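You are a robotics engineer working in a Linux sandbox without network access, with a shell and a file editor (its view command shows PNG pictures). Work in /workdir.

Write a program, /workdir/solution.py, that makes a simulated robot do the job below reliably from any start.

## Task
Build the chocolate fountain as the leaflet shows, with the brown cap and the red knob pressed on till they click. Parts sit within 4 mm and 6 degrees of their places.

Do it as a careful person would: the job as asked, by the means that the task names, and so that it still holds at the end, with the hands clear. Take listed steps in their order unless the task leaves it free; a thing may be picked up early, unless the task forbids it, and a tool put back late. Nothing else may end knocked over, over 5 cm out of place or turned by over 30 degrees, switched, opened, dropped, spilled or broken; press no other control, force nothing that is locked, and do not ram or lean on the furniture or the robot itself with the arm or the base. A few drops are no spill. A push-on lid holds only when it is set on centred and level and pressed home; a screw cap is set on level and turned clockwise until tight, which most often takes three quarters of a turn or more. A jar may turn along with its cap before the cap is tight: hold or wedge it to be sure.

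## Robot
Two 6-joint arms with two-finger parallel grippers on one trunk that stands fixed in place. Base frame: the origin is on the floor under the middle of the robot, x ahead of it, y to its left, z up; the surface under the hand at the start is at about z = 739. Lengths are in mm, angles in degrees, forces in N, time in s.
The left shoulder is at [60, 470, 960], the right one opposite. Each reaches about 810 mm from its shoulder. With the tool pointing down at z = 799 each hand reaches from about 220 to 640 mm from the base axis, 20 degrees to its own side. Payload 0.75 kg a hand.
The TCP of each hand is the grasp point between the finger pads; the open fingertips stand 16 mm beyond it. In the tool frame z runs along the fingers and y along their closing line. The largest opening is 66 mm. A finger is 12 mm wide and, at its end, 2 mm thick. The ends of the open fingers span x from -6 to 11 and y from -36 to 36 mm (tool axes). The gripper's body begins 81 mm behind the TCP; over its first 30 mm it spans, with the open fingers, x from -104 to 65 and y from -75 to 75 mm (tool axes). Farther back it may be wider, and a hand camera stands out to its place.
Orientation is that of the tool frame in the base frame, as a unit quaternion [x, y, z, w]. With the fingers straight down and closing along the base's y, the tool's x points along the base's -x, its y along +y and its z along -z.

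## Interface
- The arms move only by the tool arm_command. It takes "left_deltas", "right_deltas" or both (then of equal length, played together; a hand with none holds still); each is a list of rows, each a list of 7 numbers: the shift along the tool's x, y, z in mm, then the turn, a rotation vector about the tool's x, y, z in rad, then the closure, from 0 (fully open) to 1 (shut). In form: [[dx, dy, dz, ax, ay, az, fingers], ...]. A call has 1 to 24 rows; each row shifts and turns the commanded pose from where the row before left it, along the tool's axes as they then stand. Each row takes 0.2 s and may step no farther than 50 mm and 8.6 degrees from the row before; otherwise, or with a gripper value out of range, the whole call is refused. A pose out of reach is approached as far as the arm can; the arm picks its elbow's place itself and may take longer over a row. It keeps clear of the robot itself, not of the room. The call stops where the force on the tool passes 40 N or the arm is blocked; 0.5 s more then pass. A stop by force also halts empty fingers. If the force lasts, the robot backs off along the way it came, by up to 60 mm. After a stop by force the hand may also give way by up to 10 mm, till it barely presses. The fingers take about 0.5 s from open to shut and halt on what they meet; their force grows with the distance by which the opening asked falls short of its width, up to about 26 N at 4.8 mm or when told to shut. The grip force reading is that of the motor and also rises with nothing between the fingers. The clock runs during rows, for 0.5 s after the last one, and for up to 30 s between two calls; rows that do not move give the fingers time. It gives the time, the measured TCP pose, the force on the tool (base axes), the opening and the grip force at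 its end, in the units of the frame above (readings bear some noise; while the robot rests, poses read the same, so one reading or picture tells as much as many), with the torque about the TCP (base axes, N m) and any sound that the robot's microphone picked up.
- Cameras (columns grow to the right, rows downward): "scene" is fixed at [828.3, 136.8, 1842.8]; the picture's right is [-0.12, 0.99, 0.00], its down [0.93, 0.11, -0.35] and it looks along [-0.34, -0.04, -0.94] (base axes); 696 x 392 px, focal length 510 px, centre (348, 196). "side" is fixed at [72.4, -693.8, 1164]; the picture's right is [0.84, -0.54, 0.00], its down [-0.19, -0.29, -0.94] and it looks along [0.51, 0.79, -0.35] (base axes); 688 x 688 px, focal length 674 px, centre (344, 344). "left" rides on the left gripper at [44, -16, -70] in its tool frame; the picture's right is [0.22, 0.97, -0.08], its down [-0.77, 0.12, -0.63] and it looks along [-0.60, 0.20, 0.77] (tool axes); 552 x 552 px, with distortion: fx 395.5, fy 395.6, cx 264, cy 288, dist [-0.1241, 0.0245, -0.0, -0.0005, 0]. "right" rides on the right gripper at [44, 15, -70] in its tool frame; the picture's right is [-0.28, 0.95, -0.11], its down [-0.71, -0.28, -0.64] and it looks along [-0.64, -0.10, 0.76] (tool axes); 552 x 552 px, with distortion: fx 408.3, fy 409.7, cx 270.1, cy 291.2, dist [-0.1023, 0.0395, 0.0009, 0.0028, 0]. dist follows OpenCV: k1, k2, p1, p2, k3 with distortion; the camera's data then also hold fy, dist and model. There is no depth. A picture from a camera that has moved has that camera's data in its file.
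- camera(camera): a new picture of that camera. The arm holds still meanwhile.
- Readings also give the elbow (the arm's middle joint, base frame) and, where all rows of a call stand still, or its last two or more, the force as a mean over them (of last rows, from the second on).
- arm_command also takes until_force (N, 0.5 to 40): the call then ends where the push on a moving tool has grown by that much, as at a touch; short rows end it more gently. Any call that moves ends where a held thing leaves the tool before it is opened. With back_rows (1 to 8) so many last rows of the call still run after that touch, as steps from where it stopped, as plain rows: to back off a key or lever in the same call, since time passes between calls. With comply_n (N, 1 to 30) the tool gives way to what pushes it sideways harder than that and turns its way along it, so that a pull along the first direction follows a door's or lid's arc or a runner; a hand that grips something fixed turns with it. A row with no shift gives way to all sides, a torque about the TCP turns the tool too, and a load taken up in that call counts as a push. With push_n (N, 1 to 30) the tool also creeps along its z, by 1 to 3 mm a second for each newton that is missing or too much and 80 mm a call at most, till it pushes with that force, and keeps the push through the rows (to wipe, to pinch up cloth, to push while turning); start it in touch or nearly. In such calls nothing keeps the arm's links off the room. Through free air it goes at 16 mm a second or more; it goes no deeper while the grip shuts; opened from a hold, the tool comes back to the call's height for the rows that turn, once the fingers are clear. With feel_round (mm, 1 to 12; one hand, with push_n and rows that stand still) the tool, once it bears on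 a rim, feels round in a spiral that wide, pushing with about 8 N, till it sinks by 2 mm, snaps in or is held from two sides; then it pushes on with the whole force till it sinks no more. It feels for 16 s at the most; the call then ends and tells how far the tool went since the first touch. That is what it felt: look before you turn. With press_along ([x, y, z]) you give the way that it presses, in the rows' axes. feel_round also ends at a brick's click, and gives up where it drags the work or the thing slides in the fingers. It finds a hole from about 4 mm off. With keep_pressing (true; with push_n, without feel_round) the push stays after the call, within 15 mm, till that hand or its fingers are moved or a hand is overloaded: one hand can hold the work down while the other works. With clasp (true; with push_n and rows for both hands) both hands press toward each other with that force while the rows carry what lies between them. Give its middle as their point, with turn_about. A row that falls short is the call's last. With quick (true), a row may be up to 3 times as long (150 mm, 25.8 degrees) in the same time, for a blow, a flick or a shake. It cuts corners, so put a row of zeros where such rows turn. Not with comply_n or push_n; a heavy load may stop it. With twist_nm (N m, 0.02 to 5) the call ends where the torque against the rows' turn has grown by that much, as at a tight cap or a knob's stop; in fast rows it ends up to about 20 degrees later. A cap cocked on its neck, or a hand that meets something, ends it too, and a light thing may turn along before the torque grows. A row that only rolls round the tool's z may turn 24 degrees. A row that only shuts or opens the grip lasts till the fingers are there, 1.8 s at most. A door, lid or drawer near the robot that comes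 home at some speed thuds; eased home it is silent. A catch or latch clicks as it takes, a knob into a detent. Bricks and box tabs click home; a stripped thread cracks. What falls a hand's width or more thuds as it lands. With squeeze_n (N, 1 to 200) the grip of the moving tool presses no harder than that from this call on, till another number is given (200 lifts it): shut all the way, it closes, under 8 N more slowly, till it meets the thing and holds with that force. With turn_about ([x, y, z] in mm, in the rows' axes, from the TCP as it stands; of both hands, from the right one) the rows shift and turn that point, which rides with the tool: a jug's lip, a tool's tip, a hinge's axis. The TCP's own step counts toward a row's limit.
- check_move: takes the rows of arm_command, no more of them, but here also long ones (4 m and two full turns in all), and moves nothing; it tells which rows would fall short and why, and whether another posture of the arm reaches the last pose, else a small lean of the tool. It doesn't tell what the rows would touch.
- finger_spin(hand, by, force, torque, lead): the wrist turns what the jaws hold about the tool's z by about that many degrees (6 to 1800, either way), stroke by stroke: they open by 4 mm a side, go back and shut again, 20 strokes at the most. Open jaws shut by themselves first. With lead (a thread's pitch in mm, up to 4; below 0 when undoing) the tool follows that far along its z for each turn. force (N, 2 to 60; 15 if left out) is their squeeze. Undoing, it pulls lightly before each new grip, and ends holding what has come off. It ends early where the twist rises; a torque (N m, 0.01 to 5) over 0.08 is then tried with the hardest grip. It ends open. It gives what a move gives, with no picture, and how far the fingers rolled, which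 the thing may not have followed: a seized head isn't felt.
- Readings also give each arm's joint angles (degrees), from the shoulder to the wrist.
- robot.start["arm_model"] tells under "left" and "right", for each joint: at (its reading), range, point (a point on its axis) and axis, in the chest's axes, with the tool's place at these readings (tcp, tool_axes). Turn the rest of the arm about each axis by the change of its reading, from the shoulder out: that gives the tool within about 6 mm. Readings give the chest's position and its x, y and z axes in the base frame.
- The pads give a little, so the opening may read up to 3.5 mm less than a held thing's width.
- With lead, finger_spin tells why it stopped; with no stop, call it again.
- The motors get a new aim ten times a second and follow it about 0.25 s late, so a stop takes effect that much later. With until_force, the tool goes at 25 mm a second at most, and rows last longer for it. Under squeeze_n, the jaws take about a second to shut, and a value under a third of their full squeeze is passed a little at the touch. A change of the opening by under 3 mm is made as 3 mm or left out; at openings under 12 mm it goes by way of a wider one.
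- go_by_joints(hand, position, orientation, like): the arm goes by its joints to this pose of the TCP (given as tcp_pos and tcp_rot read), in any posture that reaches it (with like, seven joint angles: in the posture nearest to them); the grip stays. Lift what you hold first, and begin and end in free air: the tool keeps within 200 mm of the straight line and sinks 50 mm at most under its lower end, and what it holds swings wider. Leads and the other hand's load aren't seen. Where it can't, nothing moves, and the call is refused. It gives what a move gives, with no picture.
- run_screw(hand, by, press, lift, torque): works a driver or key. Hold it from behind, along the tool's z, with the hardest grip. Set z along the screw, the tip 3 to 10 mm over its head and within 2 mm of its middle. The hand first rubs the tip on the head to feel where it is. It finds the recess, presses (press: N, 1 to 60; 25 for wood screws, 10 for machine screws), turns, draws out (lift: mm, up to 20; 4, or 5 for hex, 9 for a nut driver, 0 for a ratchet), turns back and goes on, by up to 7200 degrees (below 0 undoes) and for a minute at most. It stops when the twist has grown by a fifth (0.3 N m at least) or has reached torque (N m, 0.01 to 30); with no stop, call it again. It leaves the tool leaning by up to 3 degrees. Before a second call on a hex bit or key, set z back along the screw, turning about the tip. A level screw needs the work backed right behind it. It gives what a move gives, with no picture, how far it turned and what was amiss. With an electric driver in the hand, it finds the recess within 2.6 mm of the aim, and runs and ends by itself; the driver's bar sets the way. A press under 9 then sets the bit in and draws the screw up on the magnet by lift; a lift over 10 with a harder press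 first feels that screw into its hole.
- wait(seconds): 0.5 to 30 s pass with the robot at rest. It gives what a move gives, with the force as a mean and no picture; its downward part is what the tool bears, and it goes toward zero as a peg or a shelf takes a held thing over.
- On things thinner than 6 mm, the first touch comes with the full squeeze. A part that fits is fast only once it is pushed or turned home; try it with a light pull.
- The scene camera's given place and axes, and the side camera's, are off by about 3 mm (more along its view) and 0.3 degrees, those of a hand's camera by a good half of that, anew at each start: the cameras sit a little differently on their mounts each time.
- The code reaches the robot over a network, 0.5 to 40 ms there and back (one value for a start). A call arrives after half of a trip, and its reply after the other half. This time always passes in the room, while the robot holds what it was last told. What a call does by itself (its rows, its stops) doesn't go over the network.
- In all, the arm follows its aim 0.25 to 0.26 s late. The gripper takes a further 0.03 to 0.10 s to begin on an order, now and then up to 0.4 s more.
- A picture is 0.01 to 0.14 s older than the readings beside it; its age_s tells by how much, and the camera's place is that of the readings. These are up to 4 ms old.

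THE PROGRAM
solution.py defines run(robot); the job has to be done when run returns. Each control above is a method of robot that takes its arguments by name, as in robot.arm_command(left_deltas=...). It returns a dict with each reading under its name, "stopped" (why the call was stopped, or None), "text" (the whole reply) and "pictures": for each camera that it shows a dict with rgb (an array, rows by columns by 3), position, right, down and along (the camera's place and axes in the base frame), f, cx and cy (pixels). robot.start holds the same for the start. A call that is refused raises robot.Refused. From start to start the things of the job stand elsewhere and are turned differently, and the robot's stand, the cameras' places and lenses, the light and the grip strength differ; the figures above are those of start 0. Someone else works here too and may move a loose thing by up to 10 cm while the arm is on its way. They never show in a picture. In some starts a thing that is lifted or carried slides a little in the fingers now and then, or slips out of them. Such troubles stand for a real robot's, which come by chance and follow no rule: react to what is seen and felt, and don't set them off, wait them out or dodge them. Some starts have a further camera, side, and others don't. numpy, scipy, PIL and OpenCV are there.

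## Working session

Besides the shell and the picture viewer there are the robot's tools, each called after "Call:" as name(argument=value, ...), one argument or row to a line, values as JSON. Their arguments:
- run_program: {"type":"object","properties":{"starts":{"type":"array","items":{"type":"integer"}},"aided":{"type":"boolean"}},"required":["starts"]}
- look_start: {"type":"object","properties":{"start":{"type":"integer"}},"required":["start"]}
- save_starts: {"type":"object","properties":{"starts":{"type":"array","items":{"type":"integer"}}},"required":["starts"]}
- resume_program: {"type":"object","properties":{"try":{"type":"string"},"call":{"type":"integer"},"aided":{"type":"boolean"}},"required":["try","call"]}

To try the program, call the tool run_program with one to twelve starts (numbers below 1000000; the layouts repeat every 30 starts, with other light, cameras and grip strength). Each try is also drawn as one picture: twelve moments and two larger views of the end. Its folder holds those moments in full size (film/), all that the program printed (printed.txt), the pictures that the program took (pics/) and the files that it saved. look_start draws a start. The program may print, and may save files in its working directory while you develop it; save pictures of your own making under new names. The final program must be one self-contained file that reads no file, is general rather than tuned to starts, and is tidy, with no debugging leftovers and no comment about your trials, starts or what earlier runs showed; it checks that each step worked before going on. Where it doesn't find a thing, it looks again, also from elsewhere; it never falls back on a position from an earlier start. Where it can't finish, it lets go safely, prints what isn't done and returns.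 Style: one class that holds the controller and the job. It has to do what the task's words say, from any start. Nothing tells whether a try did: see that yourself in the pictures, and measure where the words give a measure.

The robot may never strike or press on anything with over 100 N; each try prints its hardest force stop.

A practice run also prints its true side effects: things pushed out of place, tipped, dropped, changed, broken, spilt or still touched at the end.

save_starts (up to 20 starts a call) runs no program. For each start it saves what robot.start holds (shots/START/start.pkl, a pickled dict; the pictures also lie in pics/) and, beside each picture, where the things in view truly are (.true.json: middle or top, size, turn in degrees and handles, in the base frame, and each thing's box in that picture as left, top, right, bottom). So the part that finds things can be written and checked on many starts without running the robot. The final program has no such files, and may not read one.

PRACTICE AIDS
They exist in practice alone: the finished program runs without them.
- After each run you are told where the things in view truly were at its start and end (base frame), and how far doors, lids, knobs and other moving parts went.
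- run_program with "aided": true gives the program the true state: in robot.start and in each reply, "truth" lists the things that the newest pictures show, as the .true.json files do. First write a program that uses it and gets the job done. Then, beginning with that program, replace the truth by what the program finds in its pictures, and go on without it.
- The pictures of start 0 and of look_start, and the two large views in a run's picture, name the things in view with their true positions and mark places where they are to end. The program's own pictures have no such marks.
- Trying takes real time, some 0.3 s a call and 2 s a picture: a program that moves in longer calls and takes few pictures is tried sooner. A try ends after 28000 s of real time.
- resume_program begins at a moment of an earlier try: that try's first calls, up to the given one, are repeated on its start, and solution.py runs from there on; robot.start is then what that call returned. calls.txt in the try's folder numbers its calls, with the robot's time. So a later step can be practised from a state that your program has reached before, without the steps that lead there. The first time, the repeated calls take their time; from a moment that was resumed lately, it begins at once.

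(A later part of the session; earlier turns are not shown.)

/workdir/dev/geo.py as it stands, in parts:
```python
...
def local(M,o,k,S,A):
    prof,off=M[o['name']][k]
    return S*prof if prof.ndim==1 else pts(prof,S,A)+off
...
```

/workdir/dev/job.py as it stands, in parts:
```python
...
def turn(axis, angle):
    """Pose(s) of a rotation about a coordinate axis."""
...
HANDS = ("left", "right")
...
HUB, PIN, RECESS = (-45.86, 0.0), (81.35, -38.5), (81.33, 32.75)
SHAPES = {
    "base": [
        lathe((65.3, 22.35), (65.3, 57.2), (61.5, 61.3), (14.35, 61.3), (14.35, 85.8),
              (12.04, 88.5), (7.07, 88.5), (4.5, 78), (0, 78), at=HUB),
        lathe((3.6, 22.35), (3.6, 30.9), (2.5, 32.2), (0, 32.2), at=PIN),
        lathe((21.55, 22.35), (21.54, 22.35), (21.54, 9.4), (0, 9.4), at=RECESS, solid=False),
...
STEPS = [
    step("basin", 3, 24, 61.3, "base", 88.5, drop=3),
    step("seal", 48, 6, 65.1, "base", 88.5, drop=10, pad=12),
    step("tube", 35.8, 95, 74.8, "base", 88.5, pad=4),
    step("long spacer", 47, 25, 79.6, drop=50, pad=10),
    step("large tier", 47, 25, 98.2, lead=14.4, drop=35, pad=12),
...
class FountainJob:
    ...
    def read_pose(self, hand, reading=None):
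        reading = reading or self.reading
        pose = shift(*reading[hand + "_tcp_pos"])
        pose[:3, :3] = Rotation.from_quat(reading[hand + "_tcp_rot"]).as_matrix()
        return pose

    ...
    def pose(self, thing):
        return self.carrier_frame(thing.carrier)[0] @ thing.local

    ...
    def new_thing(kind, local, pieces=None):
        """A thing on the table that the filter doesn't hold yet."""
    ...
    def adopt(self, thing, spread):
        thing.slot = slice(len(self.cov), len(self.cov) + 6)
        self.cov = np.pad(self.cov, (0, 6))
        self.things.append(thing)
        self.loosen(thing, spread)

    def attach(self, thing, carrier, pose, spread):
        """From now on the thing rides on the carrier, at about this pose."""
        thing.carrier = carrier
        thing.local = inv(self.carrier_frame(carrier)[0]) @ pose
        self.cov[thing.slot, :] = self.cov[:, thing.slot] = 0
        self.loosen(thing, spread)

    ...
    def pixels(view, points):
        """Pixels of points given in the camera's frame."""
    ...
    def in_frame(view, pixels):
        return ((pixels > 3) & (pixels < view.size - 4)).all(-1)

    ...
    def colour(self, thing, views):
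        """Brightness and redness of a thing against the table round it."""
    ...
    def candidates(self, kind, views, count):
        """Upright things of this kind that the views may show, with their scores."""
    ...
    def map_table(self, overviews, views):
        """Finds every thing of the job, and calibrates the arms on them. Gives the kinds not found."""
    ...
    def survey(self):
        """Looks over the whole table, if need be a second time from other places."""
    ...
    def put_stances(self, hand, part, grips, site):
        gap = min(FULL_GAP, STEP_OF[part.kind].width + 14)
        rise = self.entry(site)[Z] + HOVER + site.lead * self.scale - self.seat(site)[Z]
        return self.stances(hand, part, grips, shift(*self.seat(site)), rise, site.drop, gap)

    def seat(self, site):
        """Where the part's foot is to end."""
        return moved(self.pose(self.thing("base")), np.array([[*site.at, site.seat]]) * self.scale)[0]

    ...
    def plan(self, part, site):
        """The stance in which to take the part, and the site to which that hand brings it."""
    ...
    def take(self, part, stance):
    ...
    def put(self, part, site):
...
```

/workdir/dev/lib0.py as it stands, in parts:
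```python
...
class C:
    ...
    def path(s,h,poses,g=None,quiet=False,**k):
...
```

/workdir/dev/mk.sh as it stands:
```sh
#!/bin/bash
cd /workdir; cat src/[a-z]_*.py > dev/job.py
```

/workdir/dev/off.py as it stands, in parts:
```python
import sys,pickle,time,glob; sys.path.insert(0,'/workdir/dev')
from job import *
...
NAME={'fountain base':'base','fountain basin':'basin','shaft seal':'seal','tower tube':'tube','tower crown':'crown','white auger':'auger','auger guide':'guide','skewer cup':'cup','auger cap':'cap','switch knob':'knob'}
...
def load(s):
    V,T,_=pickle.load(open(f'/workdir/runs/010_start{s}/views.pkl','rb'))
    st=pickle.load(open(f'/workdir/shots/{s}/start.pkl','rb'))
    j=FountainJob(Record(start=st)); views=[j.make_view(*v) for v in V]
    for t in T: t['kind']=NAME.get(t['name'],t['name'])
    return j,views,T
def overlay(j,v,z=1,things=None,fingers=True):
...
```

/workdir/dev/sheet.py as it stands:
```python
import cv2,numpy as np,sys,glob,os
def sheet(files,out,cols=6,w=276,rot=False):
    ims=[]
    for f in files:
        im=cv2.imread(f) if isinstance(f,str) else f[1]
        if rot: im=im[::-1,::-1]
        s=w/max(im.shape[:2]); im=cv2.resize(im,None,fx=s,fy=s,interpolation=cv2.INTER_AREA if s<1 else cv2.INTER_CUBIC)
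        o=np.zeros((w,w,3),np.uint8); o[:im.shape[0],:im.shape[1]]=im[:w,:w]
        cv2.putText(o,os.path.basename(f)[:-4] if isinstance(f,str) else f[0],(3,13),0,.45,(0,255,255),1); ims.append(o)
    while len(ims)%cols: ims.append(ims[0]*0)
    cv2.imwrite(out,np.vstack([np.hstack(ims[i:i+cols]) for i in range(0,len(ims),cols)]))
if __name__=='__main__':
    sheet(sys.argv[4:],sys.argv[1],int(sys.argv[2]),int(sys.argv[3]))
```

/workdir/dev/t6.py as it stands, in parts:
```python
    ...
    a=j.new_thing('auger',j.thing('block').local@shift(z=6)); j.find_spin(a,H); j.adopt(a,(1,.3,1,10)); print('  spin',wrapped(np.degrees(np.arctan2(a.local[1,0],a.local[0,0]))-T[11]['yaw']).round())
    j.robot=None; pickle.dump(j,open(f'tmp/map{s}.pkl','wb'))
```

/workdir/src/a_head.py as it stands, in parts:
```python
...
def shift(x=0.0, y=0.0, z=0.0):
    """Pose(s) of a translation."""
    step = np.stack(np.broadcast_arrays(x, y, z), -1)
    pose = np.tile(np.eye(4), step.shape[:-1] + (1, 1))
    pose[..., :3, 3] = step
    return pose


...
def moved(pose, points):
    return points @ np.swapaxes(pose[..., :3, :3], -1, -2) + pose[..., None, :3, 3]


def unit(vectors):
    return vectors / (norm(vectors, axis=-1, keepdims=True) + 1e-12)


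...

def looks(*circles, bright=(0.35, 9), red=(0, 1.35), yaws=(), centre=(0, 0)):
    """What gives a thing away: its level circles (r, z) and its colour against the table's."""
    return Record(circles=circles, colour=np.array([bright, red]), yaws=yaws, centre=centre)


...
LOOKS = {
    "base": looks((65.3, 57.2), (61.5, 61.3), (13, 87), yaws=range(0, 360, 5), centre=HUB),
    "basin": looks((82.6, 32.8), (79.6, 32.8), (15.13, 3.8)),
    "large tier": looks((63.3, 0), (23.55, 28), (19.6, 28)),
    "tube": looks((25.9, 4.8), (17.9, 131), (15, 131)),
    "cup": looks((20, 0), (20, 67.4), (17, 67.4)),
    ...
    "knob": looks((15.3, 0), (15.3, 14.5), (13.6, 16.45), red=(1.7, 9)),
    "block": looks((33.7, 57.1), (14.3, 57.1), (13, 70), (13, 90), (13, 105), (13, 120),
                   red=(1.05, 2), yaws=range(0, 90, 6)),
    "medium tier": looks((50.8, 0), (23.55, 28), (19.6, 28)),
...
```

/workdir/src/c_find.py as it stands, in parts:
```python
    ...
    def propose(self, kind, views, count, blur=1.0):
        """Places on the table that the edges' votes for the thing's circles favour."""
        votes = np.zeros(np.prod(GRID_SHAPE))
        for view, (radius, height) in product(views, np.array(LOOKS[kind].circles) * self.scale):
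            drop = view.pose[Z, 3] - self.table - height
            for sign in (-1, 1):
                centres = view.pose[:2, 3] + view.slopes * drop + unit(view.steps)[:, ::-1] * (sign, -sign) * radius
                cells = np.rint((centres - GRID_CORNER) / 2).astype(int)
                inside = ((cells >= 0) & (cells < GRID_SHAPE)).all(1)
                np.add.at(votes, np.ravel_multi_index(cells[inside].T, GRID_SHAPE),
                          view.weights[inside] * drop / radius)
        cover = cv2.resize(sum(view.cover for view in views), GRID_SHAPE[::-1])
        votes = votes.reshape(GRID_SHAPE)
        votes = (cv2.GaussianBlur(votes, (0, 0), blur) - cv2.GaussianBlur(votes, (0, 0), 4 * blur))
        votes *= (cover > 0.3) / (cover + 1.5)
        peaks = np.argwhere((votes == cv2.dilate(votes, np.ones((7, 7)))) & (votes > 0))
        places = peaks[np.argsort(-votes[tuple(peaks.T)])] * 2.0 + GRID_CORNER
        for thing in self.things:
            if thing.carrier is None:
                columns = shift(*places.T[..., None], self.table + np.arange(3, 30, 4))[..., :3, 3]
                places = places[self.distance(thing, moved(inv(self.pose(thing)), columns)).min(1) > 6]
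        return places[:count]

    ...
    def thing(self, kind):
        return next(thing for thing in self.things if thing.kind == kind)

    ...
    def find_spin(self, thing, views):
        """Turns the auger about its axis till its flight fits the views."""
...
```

```bash
cd /workdir; export OMP_NUM_THREADS=1; cat > dev/t7.py <<'E'
from off import *
s=int(sys.argv[1])
j,views,T=load(s); H=[v for v in views if v.camera in HANDS]
j.reading=H[-1].reading
for v in H: j.mounts[v.camera]=inv(j.read_pose(v.camera,v.reading))@v.given
miss=j.map_table(views[:-18],H)
print(T[11])
for c in j.candidates('block',H,16): print(c.local[:2,3],round(c.score,2),j.colour(c,H))
P=np.r_[T[11]['centre'][:2],j.table+57]
ims=[]
for v in views:
    u=j.pixels(v,moved(inv(v.pose),P[None]))[0]
    if j.in_frame(v,u): ims.append((v.camera,overlay(j,v,fingers=False)))
sheet(ims,'tmp/a.png',3,420)
E
python3 dev/t7.py 9
```

```text
{'name': 'white auger', 'centre': [743.0, 386.0, 841.0], 'size': [26.0, 26.0, 172.0], 'yaw': -29.0, 'tilt': 0, 'foot_top_z': [755.0, 926.0], 'kind': 'auger'}
[394. 545.] 0.17 [0.97 1.05]
[542. 577.] 0.24 [0.75 0.98]
[619.5  60.5] 0.29 [nan nan]
[333.5 -54. ] 0.14 [0.98 1.03]
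[192.5 481. ] 0.3 [1.04 0.99]
[366.5  64. ] 0.2 [0.79 1.01]
[330.5  27.5] 0.21 [1.04 0.99]
[294.5 -51.5] 0.14 [1.49 0.88]
[ 191. -376.] 0.31 [1.11 0.98]
[559.5 582. ] 0.33 [0.7  0.98]
[555.5 684. ] 0.23 [0.86 1.04]
[358. 391.] 0.22 [0.91 1.01]
[ 300.5 -301. ] 0.17 [1.43 0.83]
[ 169.  -140.5] 0.28 [1.26 0.74]
[743.  384.5] 0.7 [0.99 1.22]
[560.  438.5] 0.18 [0.95 1.01]
```

View /workdir/tmp/a.png

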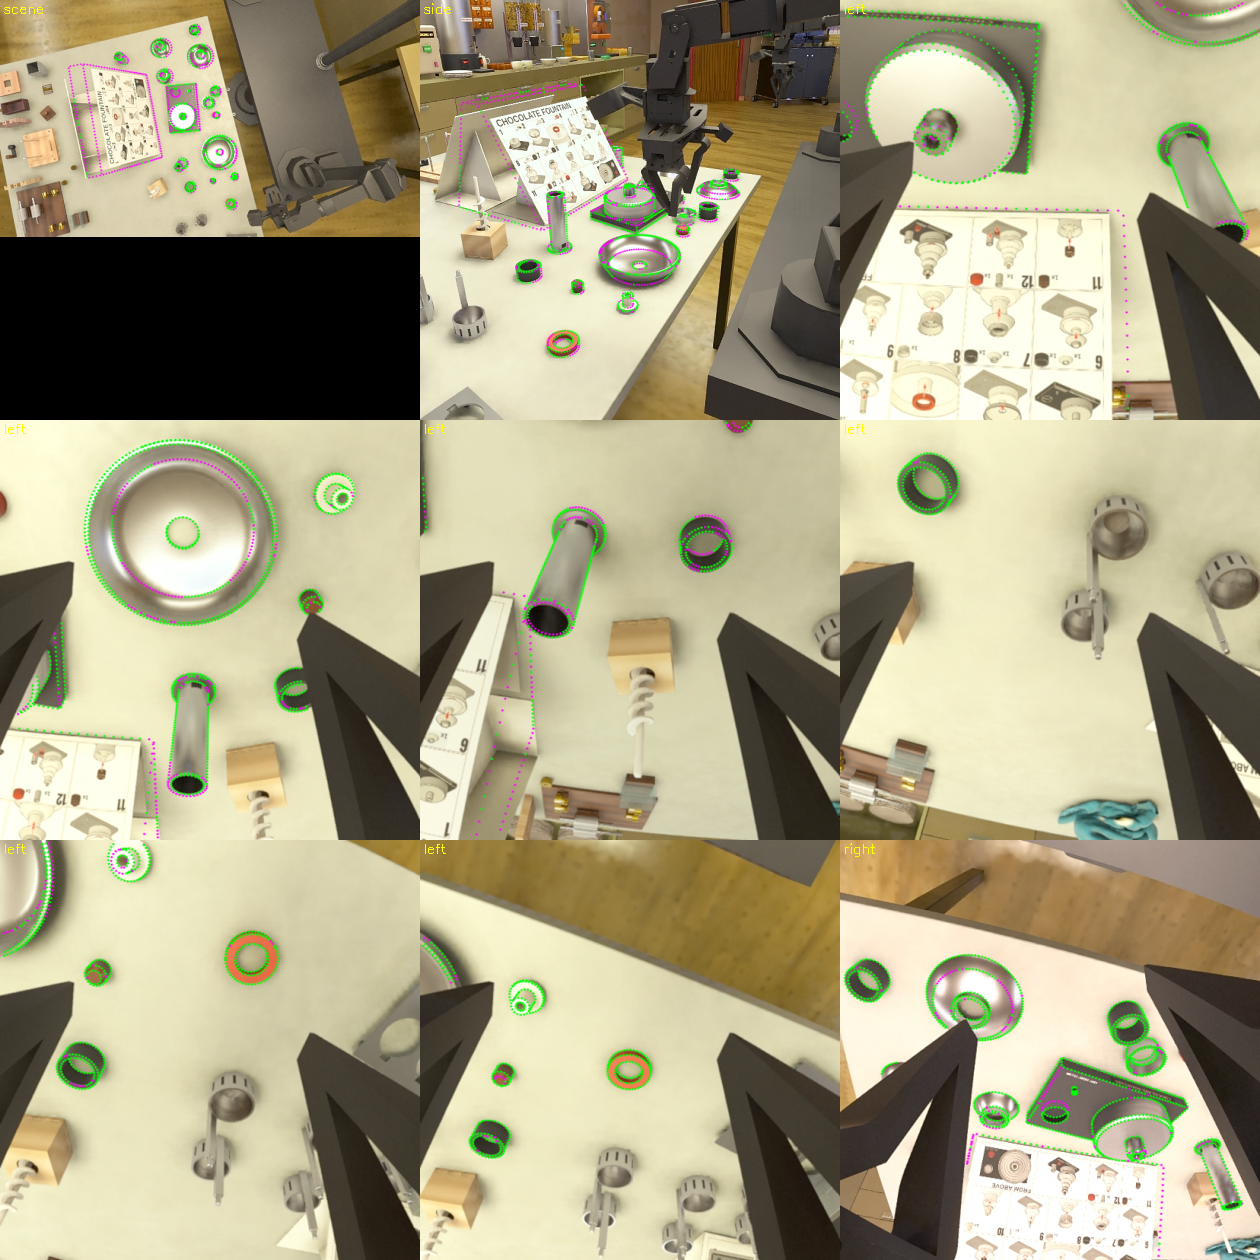

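```bash
cd /workdir; python3 - <<'E'
p='src/c_find.py'; s=open(p).read()
s=s.replace('''            for sign in (-1, 1):
                centres = view.pose[:2, 3] + view.slopes * drop + unit(view.steps)[:, ::-1] * (sign, -sign) * radius
''','''            edges, along = view.pose[:2, 3] + view.slopes * drop, unit(view.steps)
            for sign, slide in product((-1, 1), LOOKS[kind].slides):
                centres = edges + along[:, ::-1] * (sign, -sign) * radius + along * slide
''')
open(p,'w').write(s)
p='src/a_head.py'; s=open(p).read()
s=s.replace('''looks((33.7, 57.1), (14.3, 57.1), (13, 70), (13, 90), (13, 105), (13, 120),
                   red=(1.05, 2), yaws=range(0, 90, 6)),''','''looks((33.7, 57.1), (33.7, 0), red=(1.05, 2), yaws=range(0, 90, 6), slides=range(-28, 29, 4)),''')
s=s.replace('''yaws=(), centre=(0, 0)):
    """What gives a thing away: its level circles (r, z) and its colour against the table's."""
    return Record(circles=circles, colour=np.array([bright, red]), yaws=yaws, centre=centre)''','''yaws=(), centre=(0, 0), slides=(0,)):
    """What gives a thing away: its level circles (r, z), with slides squares, and its colour against the table's."""
    return Record(circles=circles, colour=np.array([bright, red]), yaws=yaws, centre=centre, slides=slides)''')
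open(p,'w').write(s)
E
dev/mk.sh; export OMP_NUM_THREADS=1; cat > dev/t7.py <<'E'
from off import *
for s in map(int,sys.argv[1:]):
    j,views,T=load(s); H=[v for v in views if v.camera in HANDS]; t0=time.time()
    j.reading=H[-1].reading
    for v in H: j.mounts[v.camera]=inv(j.read_pose(v.camera,v.reading))@v.given
    old=j.propose; R={}
    def propose(kind,views,count,blur=1.):
        P=old(kind,views,count,blur); t=[x['centre'][:2] for x in T if x['kind']==kind.replace('block','auger')]
        d=np.min([norm(P-x,axis=1) for x in t],0); R[kind]=int(np.argmax(d<15)) if d.min()<15 else -1
        return P
    j.propose=propose
    miss=j.map_table(views[:-18],H); del j.propose
    print(s,miss,{k:v for k,v in R.items() if v and k!='base'},round(time.time()-t0))
    a=j.new_thing('auger',j.thing('block').local@shift(z=6)); j.find_spin(a,H); j.adopt(a,(1,.3,1,10))
    j.robot=None; pickle.dump(j,open(f'tmp/map{s}.pkl','wb'))
E
(python3 dev/t7.py 2 5 9 0 1 > tmp/o1 2>&1 &) ; python3 dev/t7.py 26 12 16 21 28; sleep 5; cat tmp/o1
```

```text
26 [] {} 19
12 [] {'block': 2, 'medium tier': 1, 'short spacer': 1} 17
16 [] {'large tier': 1, 'tube': 2} 19
21 [] {'medium tier': 4} 18
28 [] {'block': 2, 'small tier': 1} 18
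2 [] {'large tier': 2, 'block': 2, 'crown': 1} 18
5 [] {'small tier': 1} 18
9 [] {'block': 1, 'medium tier': 1, 'small tier': 1} 20
0 [] {'large tier': 1, 'block': 2} 17
1 [] {'tube': 1, 'medium tier': 5} 17
```

```bash
cd /workdir; export OMP_NUM_THREADS=1; cat > dev/t8.py <<'E'
from off import *
for s in map(int,sys.argv[1:]):
    j=pickle.load(open(f'tmp/map{s}.pkl','rb')); free=list(j.things); print('start',s)
    for e in STEPS:
        part=free.pop([t.kind for t in free].index(e.kind)); t0=time.time()
        try:
            st,site=j.plan(part,e); put,=j.put_stances(st.hand,part,st.grip[None],e)
            print('  %-13s'%e.kind,j.pose(part)[:2,3].round(),st.hand,'tilt',np.degrees(np.arctan2(st.grip[0,2],-st.grip[2,2])).round(),'head',st.heading,put.heading,'cost %.1f %.1f'%(st.cost,put.cost),'drop',put.drop,'%.1fs'%(time.time()-t0))
        except Stuck as x: print('  %-13s'%e.kind,j.pose(part)[:2,3].round(),x,'%.1fs'%(time.time()-t0))
        j.attach(part,j.thing('base'),shift(*j.seat(e)),(1,1,1,0))
E
python3 dev/t8.py 1 2 5
```

```text
start 1
  basin         [407. 215.] left tilt 0.0 head -50 35 cost 0.0 0.1 drop 0.0 0.3s
  seal          [418. 455.] left tilt 38.0 head 10 -50 cost 0.3 1.1 drop 6.0 0.3s
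  tube          [576. 384.] left tilt 45.0 head -100 -50 cost 0.3 0.2 drop 0.0 0.1s
  long spacer   [ 647. -346.] right tilt 45.0 head 80 20 cost 0.4 0.5 drop 0.0 0.4s
  large tier    [ 449. -308.] right tilt 45.0 head 20 25 cost 0.1 0.2 drop 0.0 0.4s
  short spacer  [354. -20.] right tilt 23.0 head 60 40 cost 0.0 0.1 drop 0.0 0.5s
  medium tier   [ 592. -224.] right tilt 30.0 head 30 40 cost 0.0 0.0 drop 0.0 0.3s
  short spacer  [682. 516.] left tilt 45.0 head -50 -50 cost 1.1 0.7 drop 0.0 0.2s
  small tier    [ 439. -423.] right tilt 30.0 head -100 40 cost 0.3 0.0 drop 0.0 0.2s
  crown         [ 371. -151.] right tilt 23.0 head 10 40 cost 0.2 0.1 drop 0.0 0.3s
  auger         [689. 197.] left tilt 68.0 head 90 -30 cost 0.6 0.9 drop 3.0 0.2s
  guide         [584. 267.] left tilt 53.0 head -20 -50 cost 1.9 1.6 drop 15.0 0.4s
  cap           [ 318. -153.] right tilt 30.0 head -50 40 cost 0.3 0.0 drop 0.0 0.3s
  cup           [ 784. -344.] no hand can bring it to its place 0.1s
  knob          [411. 356.] no hand can bring it to its place 0.1s
start 2
  basin         [413. 225.] left tilt 0.0 head -20 -90 cost 0.1 0.0 drop 0.0 0.3s
  seal          [272. 442.] left tilt 23.0 head -120 -45 cost 0.4 0.7 drop 6.0 0.3s
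  tube          [569. 255.] left tilt 30.0 head -20 -45 cost 0.0 0.0 drop 0.0 0.2s
  long spacer   [403. 434.] left tilt 45.0 head -120 -30 cost 0.4 0.5 drop 0.0 0.5s
  large tier    [ 459. -254.] right tilt 45.0 head 10 55 cost 0.3 0.1 drop 0.0 0.5s
  short spacer  [582. 452.] left tilt 38.0 head -100 -45 cost 0.3 0.0 drop 0.0 0.4s
  medium tier   [ 397. -405.] right tilt 38.0 head 120 50 cost 0.4 0.0 drop 0.0 0.3s
  short spacer  [661. 253.] left tilt 38.0 head -40 -45 cost 0.2 0.0 drop 0.0 0.3s
  small tier    [ 673. -374.] right tilt 30.0 head 10 45 cost 0.0 0.2 drop 0.0 0.2s
  crown         [ 698. -483.] right tilt 30.0 head 0 45 cost 0.0 0.1 drop 0.0 0.2s
  auger         [557. 168.] left tilt 53.0 head 80 -55 cost 0.4 0.1 drop 0.0 0.2s
  guide         [ 291. -110.] left tilt 38.0 head -90 -45 cost 0.2 1.5 drop 15.0 0.5s
  cap           [314.  14.] right tilt 30.0 head -40 45 cost 0.8 0.9 drop 0.0 0.5s
  cup           [ 601. -209.] right tilt 15.0 head 30 55 cost 0.0 0.0 drop 0.0 0.7s
  knob          [ 311. -167.] right tilt 15.0 head 60 -10 cost 0.0 1.1 drop 0.0 0.6s
start 5
  basin         [387. 192.] left tilt 0.0 head -30 -75 cost 0.1 0.0 drop 0.0 0.3s
  seal          [346. 381.] left tilt 15.0 head -80 -50 cost 0.3 0.6 drop 6.0 0.4s
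  tube          [577. 189.] left tilt 23.0 head -30 -50 cost 0.0 0.0 drop 0.0 0.2s
  long spacer   [ 663. -340.] right tilt 45.0 head -40 30 cost 0.4 0.6 drop 0.0 0.6s
  large tier    [ 358. -279.] right tilt 45.0 head -70 35 cost 0.4 0.3 drop 0.0 0.7s
  short spacer  [409. 335.] left tilt 23.0 head -110 -50 cost 0.3 0.0 drop 0.0 0.6s
  medium tier   [ 445. -418.] right tilt 30.0 head 120 50 cost 0.4 0.0 drop 0.0 0.4s
  short spacer  [479. 440.] left tilt 23.0 head -40 -50 cost 0.2 0.0 drop 0.0 0.4s
  small tier    [ 476. -243.] right tilt 23.0 head 0 50 cost 0.1 0.2 drop 0.0 0.3s
  crown         [620. 314.] left tilt 23.0 head -20 -50 cost 0.0 0.0 drop 0.0 0.3s
  auger         [736. 414.] left tilt 38.0 head -120 -50 cost 0.0 0.0 drop 0.0 0.3s
  guide         [333.   8.] right tilt 30.0 head 30 50 cost 0.2 1.5 drop 15.0 0.8s
  cap           [575. -53.] no hand can bring it to its place 0.3s
  cup           [ 500. -328.] right tilt 15.0 head 20 60 cost 0.0 0.0 drop 0.0 0.4s
  knob          [ 321. -151.] right tilt 15.0 head 30 50 cost 0.0 0.9 drop 0.0 0.5s
```

```bash
cd /workdir; cat > dev/wrap.py <<'E'
import sys,pickle,os,time,traceback,re
sys.path.insert(0,'/workdir/dev')
import job
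from job import *
from off import overlay,NAME
np.set_printoptions(suppress=True,precision=1,linewidth=220)
LOG=None
def log(*a):
    global LOG
    if LOG is None: LOG=open('log.txt','w')
    print(*a,file=LOG,flush=True)
class Proxy:
    def __init__(s,r,n=0): s.r=r; s.n=n; s.start=r.start; s.Refused=r.Refused; s.truth={}; s.note(r.start)
    def note(s,o):
        if o.get('truth'): s.truth=o['truth']
    def __getattr__(s,name):
        f=getattr(s.r,name)
        def g(**k):
            o=f(**k); s.n+=1; s.note(o)
            if name=='arm_command':
                h='left' if 'left_deltas' in k else 'right'; rows=k[h+'_deltas']
                ex=[l for l in o['text'].split('\n') if l.strip() and not re.match(r'(t|left_.*|right_.*|chest .*):',l)]
                if s.n<3: log(o['text'])
                log('   #%d t%.0f %s %dr'%(s.n,o['t'],h[0],len(rows)),np.array(o[h+'_tcp_pos']),'F',np.array(o[h+'_force']),'gap',o[h+'_finger_gap'],o[h+'_grip_force'],{a:b for a,b in k.items() if 'deltas' not in a} or '',o['stopped'] or '',' '.join(ex)[:200])
            return o
        return g
class Logged(FountainJob):
    def study(s,view,things):
        M=super().study(view,things)
        if s.parts:
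            n=s.robot.n
            log('   #%d look %s:'%(n,view.camera[0]),'; '.join('%s %s'%(t.kind,'-' if m is None else '%s%.2f sh%.2f sp%.0f su%.0f %s %s'%('' if m.good else 'BAD ',m.score,m.share,m.spread,m.surprise,m.twist[:3],np.degrees(m.twist[3:5]))) for t,m in zip(things,M)))
            os.makedirs('ov',exist_ok=True); cv2.imwrite('ov/%03d.jpg'%n,overlay(s,view,1.5,things,False),[1,90])
            s.dump('ov/%03d.pkl'%n,light=True)
        return M
    def dump(s,f,light=False):
        d=dict(s.__dict__); d.pop('robot'); d['reading']={k:v for k,v in s.reading.items() if k!='pictures'}; d['truth']=s.robot.truth
        class P(pickle.Pickler):
            def persistent_id(_,o):
                if type(o) is list:
                    for k,v in SHAPES.items():
                        if o is v: return k
        P(open(f,'wb')).dump(d)
    def restore(s,f):
        class U(pickle.Unpickler):
            def persistent_load(_,k): return SHAPES[k]
        s.__dict__.update(U(open(f,'rb')).load())
    def tell(s,part):
        T=s.robot.truth or []
        for t in T:
            if NAME.get(t['name'],t['name'])==part.kind: log('  TRUE',t['name'],t['centre'],t['foot_top_z'],'tilt',t['tilt'],'yaw',t['yaw'],'est',s.pose(part)[:3,3],'tilt %.1f'%np.degrees(np.arccos(min(1,s.pose(part)[2,2]))))
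        for t in T:
            if t['name']=='fountain base':
                h=moved(shift(*t['centre'][:2])@turn(Z,t['yaw']),np.array([[*HUB,0]])*s.scale)[0,:2]
                log('  TRUE hub',h,t['foot_top_z'][0],'est',moved(s.pose(s.thing('base')),np.array([[*HUB,0]])*s.scale)[0],'scale %.4f'%s.scale)
def traced(name,ck=False,tell=False):
    f=getattr(FountainJob,name,None)
    if f is None: return
    def show(a):
        if isinstance(a,Record): return a.kind if hasattr(a,'kind') else ' '.join('%s=%s'%(k,show(v)) for k,v in vars(a).items() if np.ndim(v)==0)+(' tilt=%.0f'%np.degrees(np.arctan2(a.grip[0,2],-a.grip[2,2])) if hasattr(a,'grip') else '')
        if isinstance(a,np.ndarray): return str(a[:3,3]) if a.shape==(4,4) else str(a) if a.size<8 else '..'
        if isinstance(a,(tuple,list)): return '('+', '.join(map(show,a[:5]))+')'
        return '%.1f'%a if isinstance(a,float) else str(a)
    def g(s,*a,**k):
        if name!='aim': log(('' if ck else '  ')+name.upper(),'@%d'%s.robot.n,*map(show,a),*['%s=%s'%(x,show(y)) for x,y in k.items()])
        if ck: os.makedirs('ck',exist_ok=True); s.dump('ck/%d.pkl'%s.robot.n)
        try: r=f(s,*a,**k)
        except Stuck as e: log('  STUCK in',name,e); raise
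        if name=='aim': log('    aim',r[0][:2],np.degrees(r[1]),'over entry %.1f seat %.1f'%(r[3]-s.entry(a[1])[2],r[3]-s.seat(a[1])[2]))
        elif r is not None: log('  ->',name,show(r))
        if tell: s.tell(a[0])
        return r
    setattr(Logged,name,g)
for n in 'take put press'.split(): traced(n,True,True)
for n in 'plan install'.split(): traced(n,True)
for n in 'travel reach sink watch aim seated locate release'.split(): traced(n)
def go(robot,body=None,ck=None):
    j=Logged(Proxy(robot,int(os.path.basename(ck)[:-4]) if ck else 0))
    if ck: j.restore(ck); j.reading=robot.start if 'left_tcp_pos' in robot.start else j.reading
    try: body(j) if body else j.run()
    except Exception: log(traceback.format_exc()); print(traceback.format_exc()[-300:])
    log('END calls',j.robot.n,'t',j.reading['t']); j.dump('end.pkl')
E
cat > solution.py <<'E'
import sys; sys.path.insert(0,'/workdir/dev')
from wrap import *
def body(j):
    j.survey()
    for part, entry in list(zip(j.parts, STEPS))[:3]:
        stance, site = j.plan(part, entry)
        j.take(part, stance)
        j.put(part, site)
def run(robot): go(robot,body)
E
dev/mk.sh; python3 -c "import solution"
```

```text
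(no output)
```

Call:
run_program(
  starts=[2,5],
  aided=true,
)

```text
start 2: the program ran to its end; ended at 99 s after 78 calls; force stops 0; side effects: fo basin is still touched; picture: runs/011_start2/film.png
truly, at the start (base frame, mm): fountain base middle [463.0, -12.0, 788.0], turned -180.0 degrees; fountain basin middle [417.0, 218.0, 761.0], turned -169.0 degrees; shaft seal middle [278.0, 436.0, 749.0], turned 39.0 degrees; tower tube middle [573.0, 245.0, 809.0], turned 10.0 degrees; long spacer middle [409.0, 426.0, 761.0], turned -147.0 degrees; large tier middle [456.0, -260.0, 758.0], turned -110.0 degrees; short spacer middle [588.0, 442.0, 756.0], turned -38.0 degrees; medium tier middle [391.0, -410.0, 758.0], turned 159.0 degrees; short spacer middle [665.0, 243.0, 756.0], turned -117.0 degrees; small tier middle [667.0, -382.0, 758.0], turned -42.0 degrees; tower crown middle [690.0, -492.0, 757.0], turned 53.0 degrees; white auger middle [559.0, 159.0, 834.0], turned 103.0 degrees; auger guide middle [290.0, -114.0, 759.0], turned -15.0 degrees; skewer cup middle [597.0, -217.0, 778.0], turned 22.0 degrees; auger cap middle [315.0, 9.0, 754.0], turned -1.0 degrees; switch knob middle [309.0, -172.0, 752.0], turned 27.0 degrees
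truly, at the end (base frame, mm): fountain base middle [463.0, -12.0, 788.0], turned -180.0 degrees; fountain basin middle [509.0, -13.0, 845.0], turned 128.0 degrees; shaft seal middle [278.0, 436.0, 749.0], turned 39.0 degrees; tower tube middle [573.0, 245.0, 809.0], turned 10.0 degrees; long spacer middle [409.0, 426.0, 761.0], turned -147.0 degrees; large tier middle [456.0, -260.0, 758.0], turned -110.0 degrees; short spacer middle [588.0, 442.0, 756.0], turned -38.0 degrees; medium tier middle [391.0, -410.0, 758.0], turned 159.0 degrees; short spacer middle [665.0, 243.0, 756.0], turned -117.0 degrees; small tier middle [667.0, -382.0, 758.0], turned -42.0 degrees; tower crown middle [690.0, -492.0, 757.0], turned 53.0 degrees; white auger middle [559.0, 159.0, 834.0], turned 103.0 degrees; auger guide middle [290.0, -114.0, 759.0], turned -15.0 degrees; skewer cup middle [597.0, -217.0, 778.0], turned 22.0 degrees; auger cap middle [315.0, 9.0, 754.0], turned -1.0 degrees; switch knob middle [309.0, -172.0, 752.0], turned 27.0 degrees
n()
         ~~~~^^^
  File "solution.py", line 8, in body
    j.put(part, site)
    ~~~~~^^^^^^^^^^^^
  File "/workdir/dev/wrap.py", line 67, in g
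    try: r=f(s,*a,**k)
           ~^^^^^^^^^^
  File "/workdir/dev/job.py", line 1381, in put
    raise Stuck("it is blocked")
job.Stuck: it is blocked

start 5: the program ran to its end; ended at 109 s after 93 calls; force stops 0; side effects: fo basin is still touched; picture: runs/011_start5/film.png
truly, at the start (base frame, mm): fountain base middle [460.0, -32.0, 778.0], turned -80.0 degrees; fountain basin middle [385.0, 193.0, 751.0], turned -75.0 degrees; shaft seal middle [343.0, 382.0, 739.0], turned -23.0 degrees; tower tube middle [575.0, 191.0, 800.0], turned -140.0 degrees; long spacer middle [663.0, -337.0, 751.0], turned -166.0 degrees; large tier middle [357.0, -277.0, 748.0], turned 149.0 degrees; short spacer middle [406.0, 335.0, 746.0], turned -99.0 degrees; medium tier middle [445.0, -416.0, 748.0], turned -177.0 degrees; short spacer middle [476.0, 441.0, 746.0], turned 42.0 degrees; small tier middle [475.0, -240.0, 748.0], turned 121.0 degrees; tower crown middle [617.0, 316.0, 747.0], turned -25.0 degrees; white auger middle [732.0, 416.0, 824.0], turned 39.0 degrees; auger guide middle [332.0, 9.0, 749.0], turned 0.0 degrees; skewer cup middle [499.0, -325.0, 768.0], turned -40.0 degrees; auger cap middle [574.0, -51.0, 744.0], turned -82.0 degrees; switch knob middle [320.0, -149.0, 743.0], turned 166.0 degrees
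truly, at the end (base frame, mm): fountain base middle [460.0, -32.0, 778.0], turned -80.0 degrees; fountain basin middle [452.0, 12.0, 825.0], turned -112.0 degrees; shaft seal middle [343.0, 382.0, 739.0], turned -23.0 degrees; tower tube middle [575.0, 191.0, 800.0], turned -140.0 degrees; long spacer middle [663.0, -337.0, 751.0], turned -166.0 degrees; large tier middle [357.0, -277.0, 748.0], turned 149.0 degrees; short spacer middle [406.0, 335.0, 746.0], turned -99.0 degrees; medium tier middle [445.0, -416.0, 748.0], turned -177.0 degrees; short spacer middle [476.0, 441.0, 746.0], turned 42.0 degrees; small tier middle [475.0, -240.0, 748.0], turned 121.0 degrees; tower crown middle [617.0, 316.0, 747.0], turned -25.0 degrees; white auger middle [732.0, 416.0, 824.0], turned 39.0 degrees; auger guide middle [332.0, 9.0, 749.0], turned 0.0 degrees; skewer cup middle [499.0, -325.0, 768.0], turned -40.0 degrees; auger cap middle [574.0, -51.0, 744.0], turned -82.0 degrees; switch knob middle [320.0, -149.0, 743.0], turned 166.0 degrees
n()
         ~~~~^^^
  File "solution.py", line 8, in body
    j.put(part, site)
    ~~~~~^^^^^^^^^^^^
  File "/workdir/dev/wrap.py", line 67, in g
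    try: r=f(s,*a,**k)
           ~^^^^^^^^^^
  File "/workdir/dev/job.py", line 1381, in put
    raise Stuck("it is blocked")
job.Stuck: it is blocked
```

```bash
cd /workdir; head -22 runs/011_start2/log.txt | cut -c1-200; sed -n '/^PLAN/,$p' runs/011_start2/log.txt | cut -c1-230 | head -90; ls runs/011_start2/ov/*.jpg; python3 dev/sheet.py tmp/a.png 4 400 runs/011_start2/ov/*.jpg
```

```text
  TRAVEL @2 right [  8.5 -29.3 127.2   0.   82.1   4.3] 66.0
   #3 t4 r 14r [ 261.1 -438.6 1017.5] F [3.4 2.1 2.5] gap 66.1 0.1   right joints allow a turn about the tool's z of: [170.0, -170.0]
  TRAVEL @3 left [ -8.5 -29.3 127.2   0.   82.1  -4.3] 66.0
   #4 t7 l 14r [ 260.1  438.7 1016.9] F [ 3.4 -0.7  1.6] gap 66.1 0.0   left joints allow a turn about the tool's z of: [170.0, -170.0]
  TRAVEL @6 left [-41.2 -27.2 125.7   0.   81.5 -20.6]
   #7 t9 l 8r [ 217.   332.2 1016.1] F [-1.   0.7 -0.6] gap 66.1 0.1   left joints allow a turn about the tool's z of: [190.0, -150.0]
  TRAVEL @8 left [-64.1   2.1  97.1   0.   80.8 -32.1]
   #9 t12 l 10r [ 219.8  143.5 1017.6] F [-1.8  4.1 -1.1] gap 66.1 0.1   left joints allow a turn about the tool's z of: [200.0, -140.0]
  TRAVEL @10 left [-49.5  17.6  75.9   0.   86.5 -24.8]
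   #11 t14 l 7r [ 346.8  129.5 1017.5] F [-4.3  4.3 -2.3] gap 66.1 0.0   left joints allow a turn about the tool's z of: [200.0, -150.0]
  TRAVEL @12 left [-37.8  22.3  69.5   4.1  76.9 -20.2]
   #13 t16 l 4r [ 467.5  170.5 1016.1] F [-4.7  3.9 -2. ] gap 66.1 0.0   left joints allow a turn about the tool's z of: [190.0, -150.0]
  TRAVEL @14 left [-26.6  -3.7 103.9   0.   79.7 -13.3]
   #15 t18 l 9r [ 360.9  317.5 1015.9] F [ 4.8 -1.9  0.7] gap 66.1 0.0   left joints allow a turn about the tool's z of: [180.0, -160.0]
  TRAVEL @16 left [-16.   11.3  85.8   1.8  71.   -8.8]
   #17 t20 l 6r [ 496.2  350.1 1015.9] F [-4.5  1.9 -1.5] gap 66.1 0.2   left joints allow a turn about the tool's z of: [180.0, -160.0]
  TRAVEL @18 left [ 8.2  9.  89.  -0.9 70.1  4.5]
   #19 t22 l 6r [ 501.7  529.4 1008.3] F [5.9 1.8 0.5] gap 66.1 0.1   left joints allow a turn about the tool's z of: [170.0, -180.0]
  TRAVEL @20 left [  9.2  -7.6 108.3   0.   79.3   4.6]
   #21 t24 l 6r [ 371.9  518.4 1013.3] F [4.6 0.6 1. ] gap 66.1 0.0   left joints allow a turn about the tool's z of: [170.0, -180.0]
  TRAVEL @22 left [ 13.2 -35.1 130.8   0.   84.3   6.6]
   #23 t26 l 8r [ 230.1  508.6 1015.9] F [ 2.9 -0.5  1.2] gap 66.1 0.1   left joints allow a turn about the tool's z of: [160.0, -180.0]
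PLAN @42 basin basin
  -> plan (hand=left cost=0.1 roll=18.2 drop=0.0 heading=-20 rise=35 gap=29 tilt=0, basin)
TAKE @42 basin hand=left cost=0.1 roll=18.2 drop=0.0 heading=-20 rise=35 gap=29 tilt=0
  TRAVEL @42 right [  9.  -29.2 127.3  -3.1  83.9   3.8] 66.0
   #43 t66 r 6r [ 252.5 -450.8 1012.2] F [-2.4 -1.3 -2.1] gap 66.1 0.1   right joints allow a turn about the tool's z of: [170.0, -170.0]
  TRAVEL @43 left [-54.4  39.4  78.1  16.9  72.2 -41.6] 29
   #44 t71 l 22r [380.  120.4 834.7] F [-3.1  5.2  2. ] gap 29.0 0.1   left joints allow a turn about the tool's z of: [210.0, -130.0]
   #45 look l: base -; basin 0.56 sh0.52 sp3 su0 [ 0.1 -0.6  0.2] [ 0. -0.]
  REACH @45 left [386.5 139.7 795.7] 3.0 2
   #46 t72 l 4r [385.  120.7 798. ] F [ 0.5 -0.6  1.2] gap 29.0 0.0   left joints allow a turn about the tool's z of: [210.0, -130.0]
   #47 t73 l 1r [384.4 127.1 794.3] F [-0.6 -0.7  1.7] gap 29.0 0.1   left joints allow a turn about the tool's z of: [210.0, -130.0]
  -> reach True
   #48 look l: base -; basin 0.61 sh0.37 sp3 su1 [-0.5  0.3  0.2] [0. 0.]
  REACH @48 left [388.  145.  780.8] 2.0 2
   #49 t74 l 2r [385.4 133.2 780.1] F [ 0.3 -0.7  2.6] gap 29.0 0.0   left joints allow a turn about the tool's z of: [210.0, -130.0]
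  -> reach True
  REACH @49 left [388.7 146.9 775.2] 1.0
   #50 t75 l 1r [386.2 135.1 774.6] F [ 0.2 -0.7  1.9] gap 29.0 0.0   left joints allow a turn about the tool's z of: [210.0, -130.0]
  -> reach True
   #51 t76 l 2r [387.  137.5 774.4] F [-0.9  1.9  3.4] gap 2.4 33.2 {'squeeze_n': 200}  left joints allow a turn about the tool's z of: [210.0, -130.0]
   #52 look l: base -; basin -
  REACH @52 left [389.4 149.4 810.5] 8 2
   #53 t77 l 3r [381.8 143.3 790.9] F [-0.3  0.5 -4.3] gap 2.4 32.9   left joints allow a turn about the tool's z of: [210.0, -130.0]
   #54 t78 l 2r [386.  137.  810.3] F [ 2.5 -3.7 -4.1] gap 2.4 33.1   left joints allow a turn about the tool's z of: [210.0, -130.0]
  -> reach True
   #55 look l: base -; basin -
  TRUE fountain basin [408.0, 220.0, 795.0] [776.0, 813.0] tilt 1 yaw -162.0 est [412.  223.8 779.2] tilt 0.4
  TRUE hub [508.5 -12. ] 744.0 est [508.2  -4.6 743.8] scale 0.9932
PUT @55 basin basin
  TRAVEL @55 left [-58.8  49.6  47.3  17.9  70.7  26.5]
   #56 t84 l 23r [426.3 -16.8 891.9] F [-6.   9.7 -2.2] gap 2.4 33.0   left joints allow a turn about the tool's z of: [140.0, -200.0]
   #57 look l: base 0.83 sh0.26 sp1 su1 [0.2 0.2 0.4] [ 0. -0.]; basin -
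  WATCH @57 right .. [ 113.1  -43.6 -122.5] ..
  TRAVEL @57 right [  21.6   44.    83.1   72.2   58.1 -117.4] 66.0
   #58 t90 r 24r [ 505.5 -121.4  857.3] F [-4.  -2.7  1.7] gap 66.1 0.1   right joints allow a turn about the tool's z of: [290.0, -60.0]
  -> watch True
   #59 look r: base 0.78 sh0.59 sp3 su4 [-0.9 -1.8  1.9] [-0.4  0.2]; basin 0.77 sh0.68 sp17 su5 [-7.1  2.2 -0.9] [-0.7  0.4]
   #60 look l: base 0.84 sh0.26 sp0 su0 [ 0.  -0.   0.2] [0. 0.]; basin 0.60 sh0.20 sp3 su1 [-0.5  0.4 -0. ] [-0.  -0.1]
  SINK @60 basin basin -90 841.2 8 2.0 None
    aim [ -1.4 -11.3] [-0.4 -1.1 -0.3] over entry 25.2 seat 52.2
   #61 t90 l 1r [424.2 -26.3 887.1] F [-5.2  9.2 -2.1] gap 2.4 32.9   left joints allow a turn about the tool's z of: [140.0, -200.0]
    aim [ 0.7 -2.9] [-0.5 -0.8  0. ] over entry 20.6 seat 47.6
   #62 t91 l 1r [426.3 -29.9 884.9] F [ 1.7 -2.2  0.2] gap 2.4 32.8   left joints allow a turn about the tool's z of: [150.0, -200.0]
    aim [-1.8  0.8] [ 0.  -0.2 -0. ] over entry 19.1 seat 46.1
   #63 t92 l 1r [423.1 -28.6 870.8] F [ 1.7 -3.4 -1.5] gap 2.4 32.8   left joints allow a turn about the tool's z of: [150.0, -200.0]
    aim [ 1.4 -0.7] [-0.3 -0.4 -0.2] over entry 5.0 seat 32.0
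  -> sink True
   #64 look r: base 0.80 sh0.51 sp0 su1 [0.1 0.  0. ] [ 0. -0.]; basin 0.54 sh0.77 sp1 su1 [ 0.   0.1 -0.1] [-0.1 -0.1]
   #65 look l: base 0.84 sh0.27 sp0 su1 [ 0.1 -0.   0.1] [ 0. -0.]; basin 0.48 sh0.20 sp1 su3 [-0. -0. -0.] [ 0.  -0.1]
  SINK @65 basin basin -90 835.6 2.5 0.8 None
    aim [ 1.3 -0.7] [-0.1 -0.3 -0.1] over entry 4.7 seat 31.7
   #66 t93 l 1r [423.8 -29.4 875.3] F [-5.8  9.4 -1.6] gap 2.4 32.8   left joints allow a turn about the tool's z of: [150.0, -200.0]
    aim [ 0.5 -0.1] [ 0.1 -0.2 -0.3] over entry 9.4 seat 36.4
   #67 t94 l 1r [424.5 -31.1 874.3] F [ 1.8 -2.4  0.5] gap 2.4 33.2   left joints allow a turn about the tool's z of: [150.0, -200.0]
    aim [-0.4  2.1] [ 0.4  0.1 -0.1] over entry 8.6 seat 35.6
   #68 t95 l 1r [423.3 -29.5 868.2] F [ 2.7 -4.3 -0.3] gap 2.4 33.4   left joints allow a turn about the tool's z of: [150.0, -200.0]
    aim [0.9 0.6] [-0.  -0.1  0.2] over entry 2.3 seat 29.3
  -> sink True
   #69 look r: base 0.81 sh0.50 sp0 su0 [0. 0. 0.] [0. 0.]; basin 0.51 sh0.78 sp1 su3 [-0.1  0.   0.1] [-0.1 -0.1]
   #70 look l: base 0.82 sh0.27 sp0 su1 [-0.   0.   0.1] [-0. -0.]; basin 0.53 sh0.20 sp1 su0 [ 0.  -0.1  0. ] [0. 0.]
  SINK @70 basin basin -90 832.1 1.5 0.5 None
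    aim [0.9 0.6] [ 0.1 -0.2  0.2] over entry 2.4 seat 29.4
   #71 t96 l 1r [422.9 -28.7 865.6] F [ 3.3 -5.5 -1.4] gap 2.4 33.0   left joints allow a turn about the tool's z of: [150.0, -200.0]
    aim [ 1.4 -0.2] [-0.1 -0.3  0.2] over entry -0.4 seat 26.6
  -> sink True
  SINK @71 basin basin -90 825.6 2.5
    aim [ 1.4 -0.2] [-0.1 -0.3  0.2] over entry -0.4 seat 26.6
   #72 t96 l 1r [424.3 -28.2 865.9] F [-2.8  6.  -2.2] gap 2.4 33.0   left joints allow a turn about the tool's z of: [150.0, -200.0]
    aim [-0.3 -0.8] [-0.2  0.1  0.3] over entry 0.5 seat 27.5
   #73 t97 l 1r [424.5 -28.6 866.3] F [-3.9  6.9 -1.1] gap 2.4 33.0   left joints allow a turn about the tool's z of: [150.0, -200.0]
    aim [-0.6 -0.3] [-0.   0.3  0.2] over entry 1.1 seat 28.1
   #74 t98 l 1r [425.4 -28.1 863.3] F [-5.9  9.5 -2.3] gap 2.4 32.6   left joints allow a turn about the tool's z of: [150.0, -200.0]
    aim [-1.4 -1.7] [-0.2  0.4 -0.3] over entry -1.7 seat 25.3
   #75 t98 l 1r [424.5 -30.5 861.9] F [-0.6  1.3  0. ] gap 2.4 32.9   left joints allow a turn about the tool's z of: [150.0, -200.0]
    aim [-0.5  1. ] [ 0.3  0.2 -0.3] over entry -3.5 seat 23.5
   #76 t99 l 1r [424.5 -30.6 861.8] F [-1.7  1.7 -0.2] gap 2.4 33.0   left joints allow a turn about the tool's z of: [150.0, -200.0]
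  -> sink False
   #77 look r: base 0.81 sh0.47 sp0 su0 [0. 0. 0.] [0. 0.]; basin BAD 0.45 sh0.80 sp4 su0 [-0.1  0.1  0.1] [-0.  -0.2]
   #78 look l: base 0.76 sh0.27 sp0 su0 [0.  0.  0.1] [ 0. -0.]; basin -
  STUCK in put it is blocked
Traceback (most recent call last):
  File "/workdir/dev/wrap.py", line 80, in go
    try: body(j) if body else j.run()
         ~~~~^^^
  File "solution.py", line 8, in body
    j.put(part, site)
    ~~~~~^^^^^^^^^^^^
  File "/workdir/dev/wrap.py", line 67, in g
    try: r=f(s,*a,**k)
           ~^^^^^^^^^^
runs/011_start2/ov/045.jpg
runs/011_start2/ov/048.jpg
runs/011_start2/ov/052.jpg
runs/011_start2/ov/055.jpg
runs/011_start2/ov/057.jpg
runs/011_start2/ov/059.jpg
runs/011_start2/ov/060.jpg
runs/011_start2/ov/064.jpg
runs/011_start2/ov/065.jpg
runs/011_start2/ov/069.jpg
runs/011_start2/ov/070.jpg
runs/011_start2/ov/077.jpg
runs/011_start2/ov/078.jpg
```

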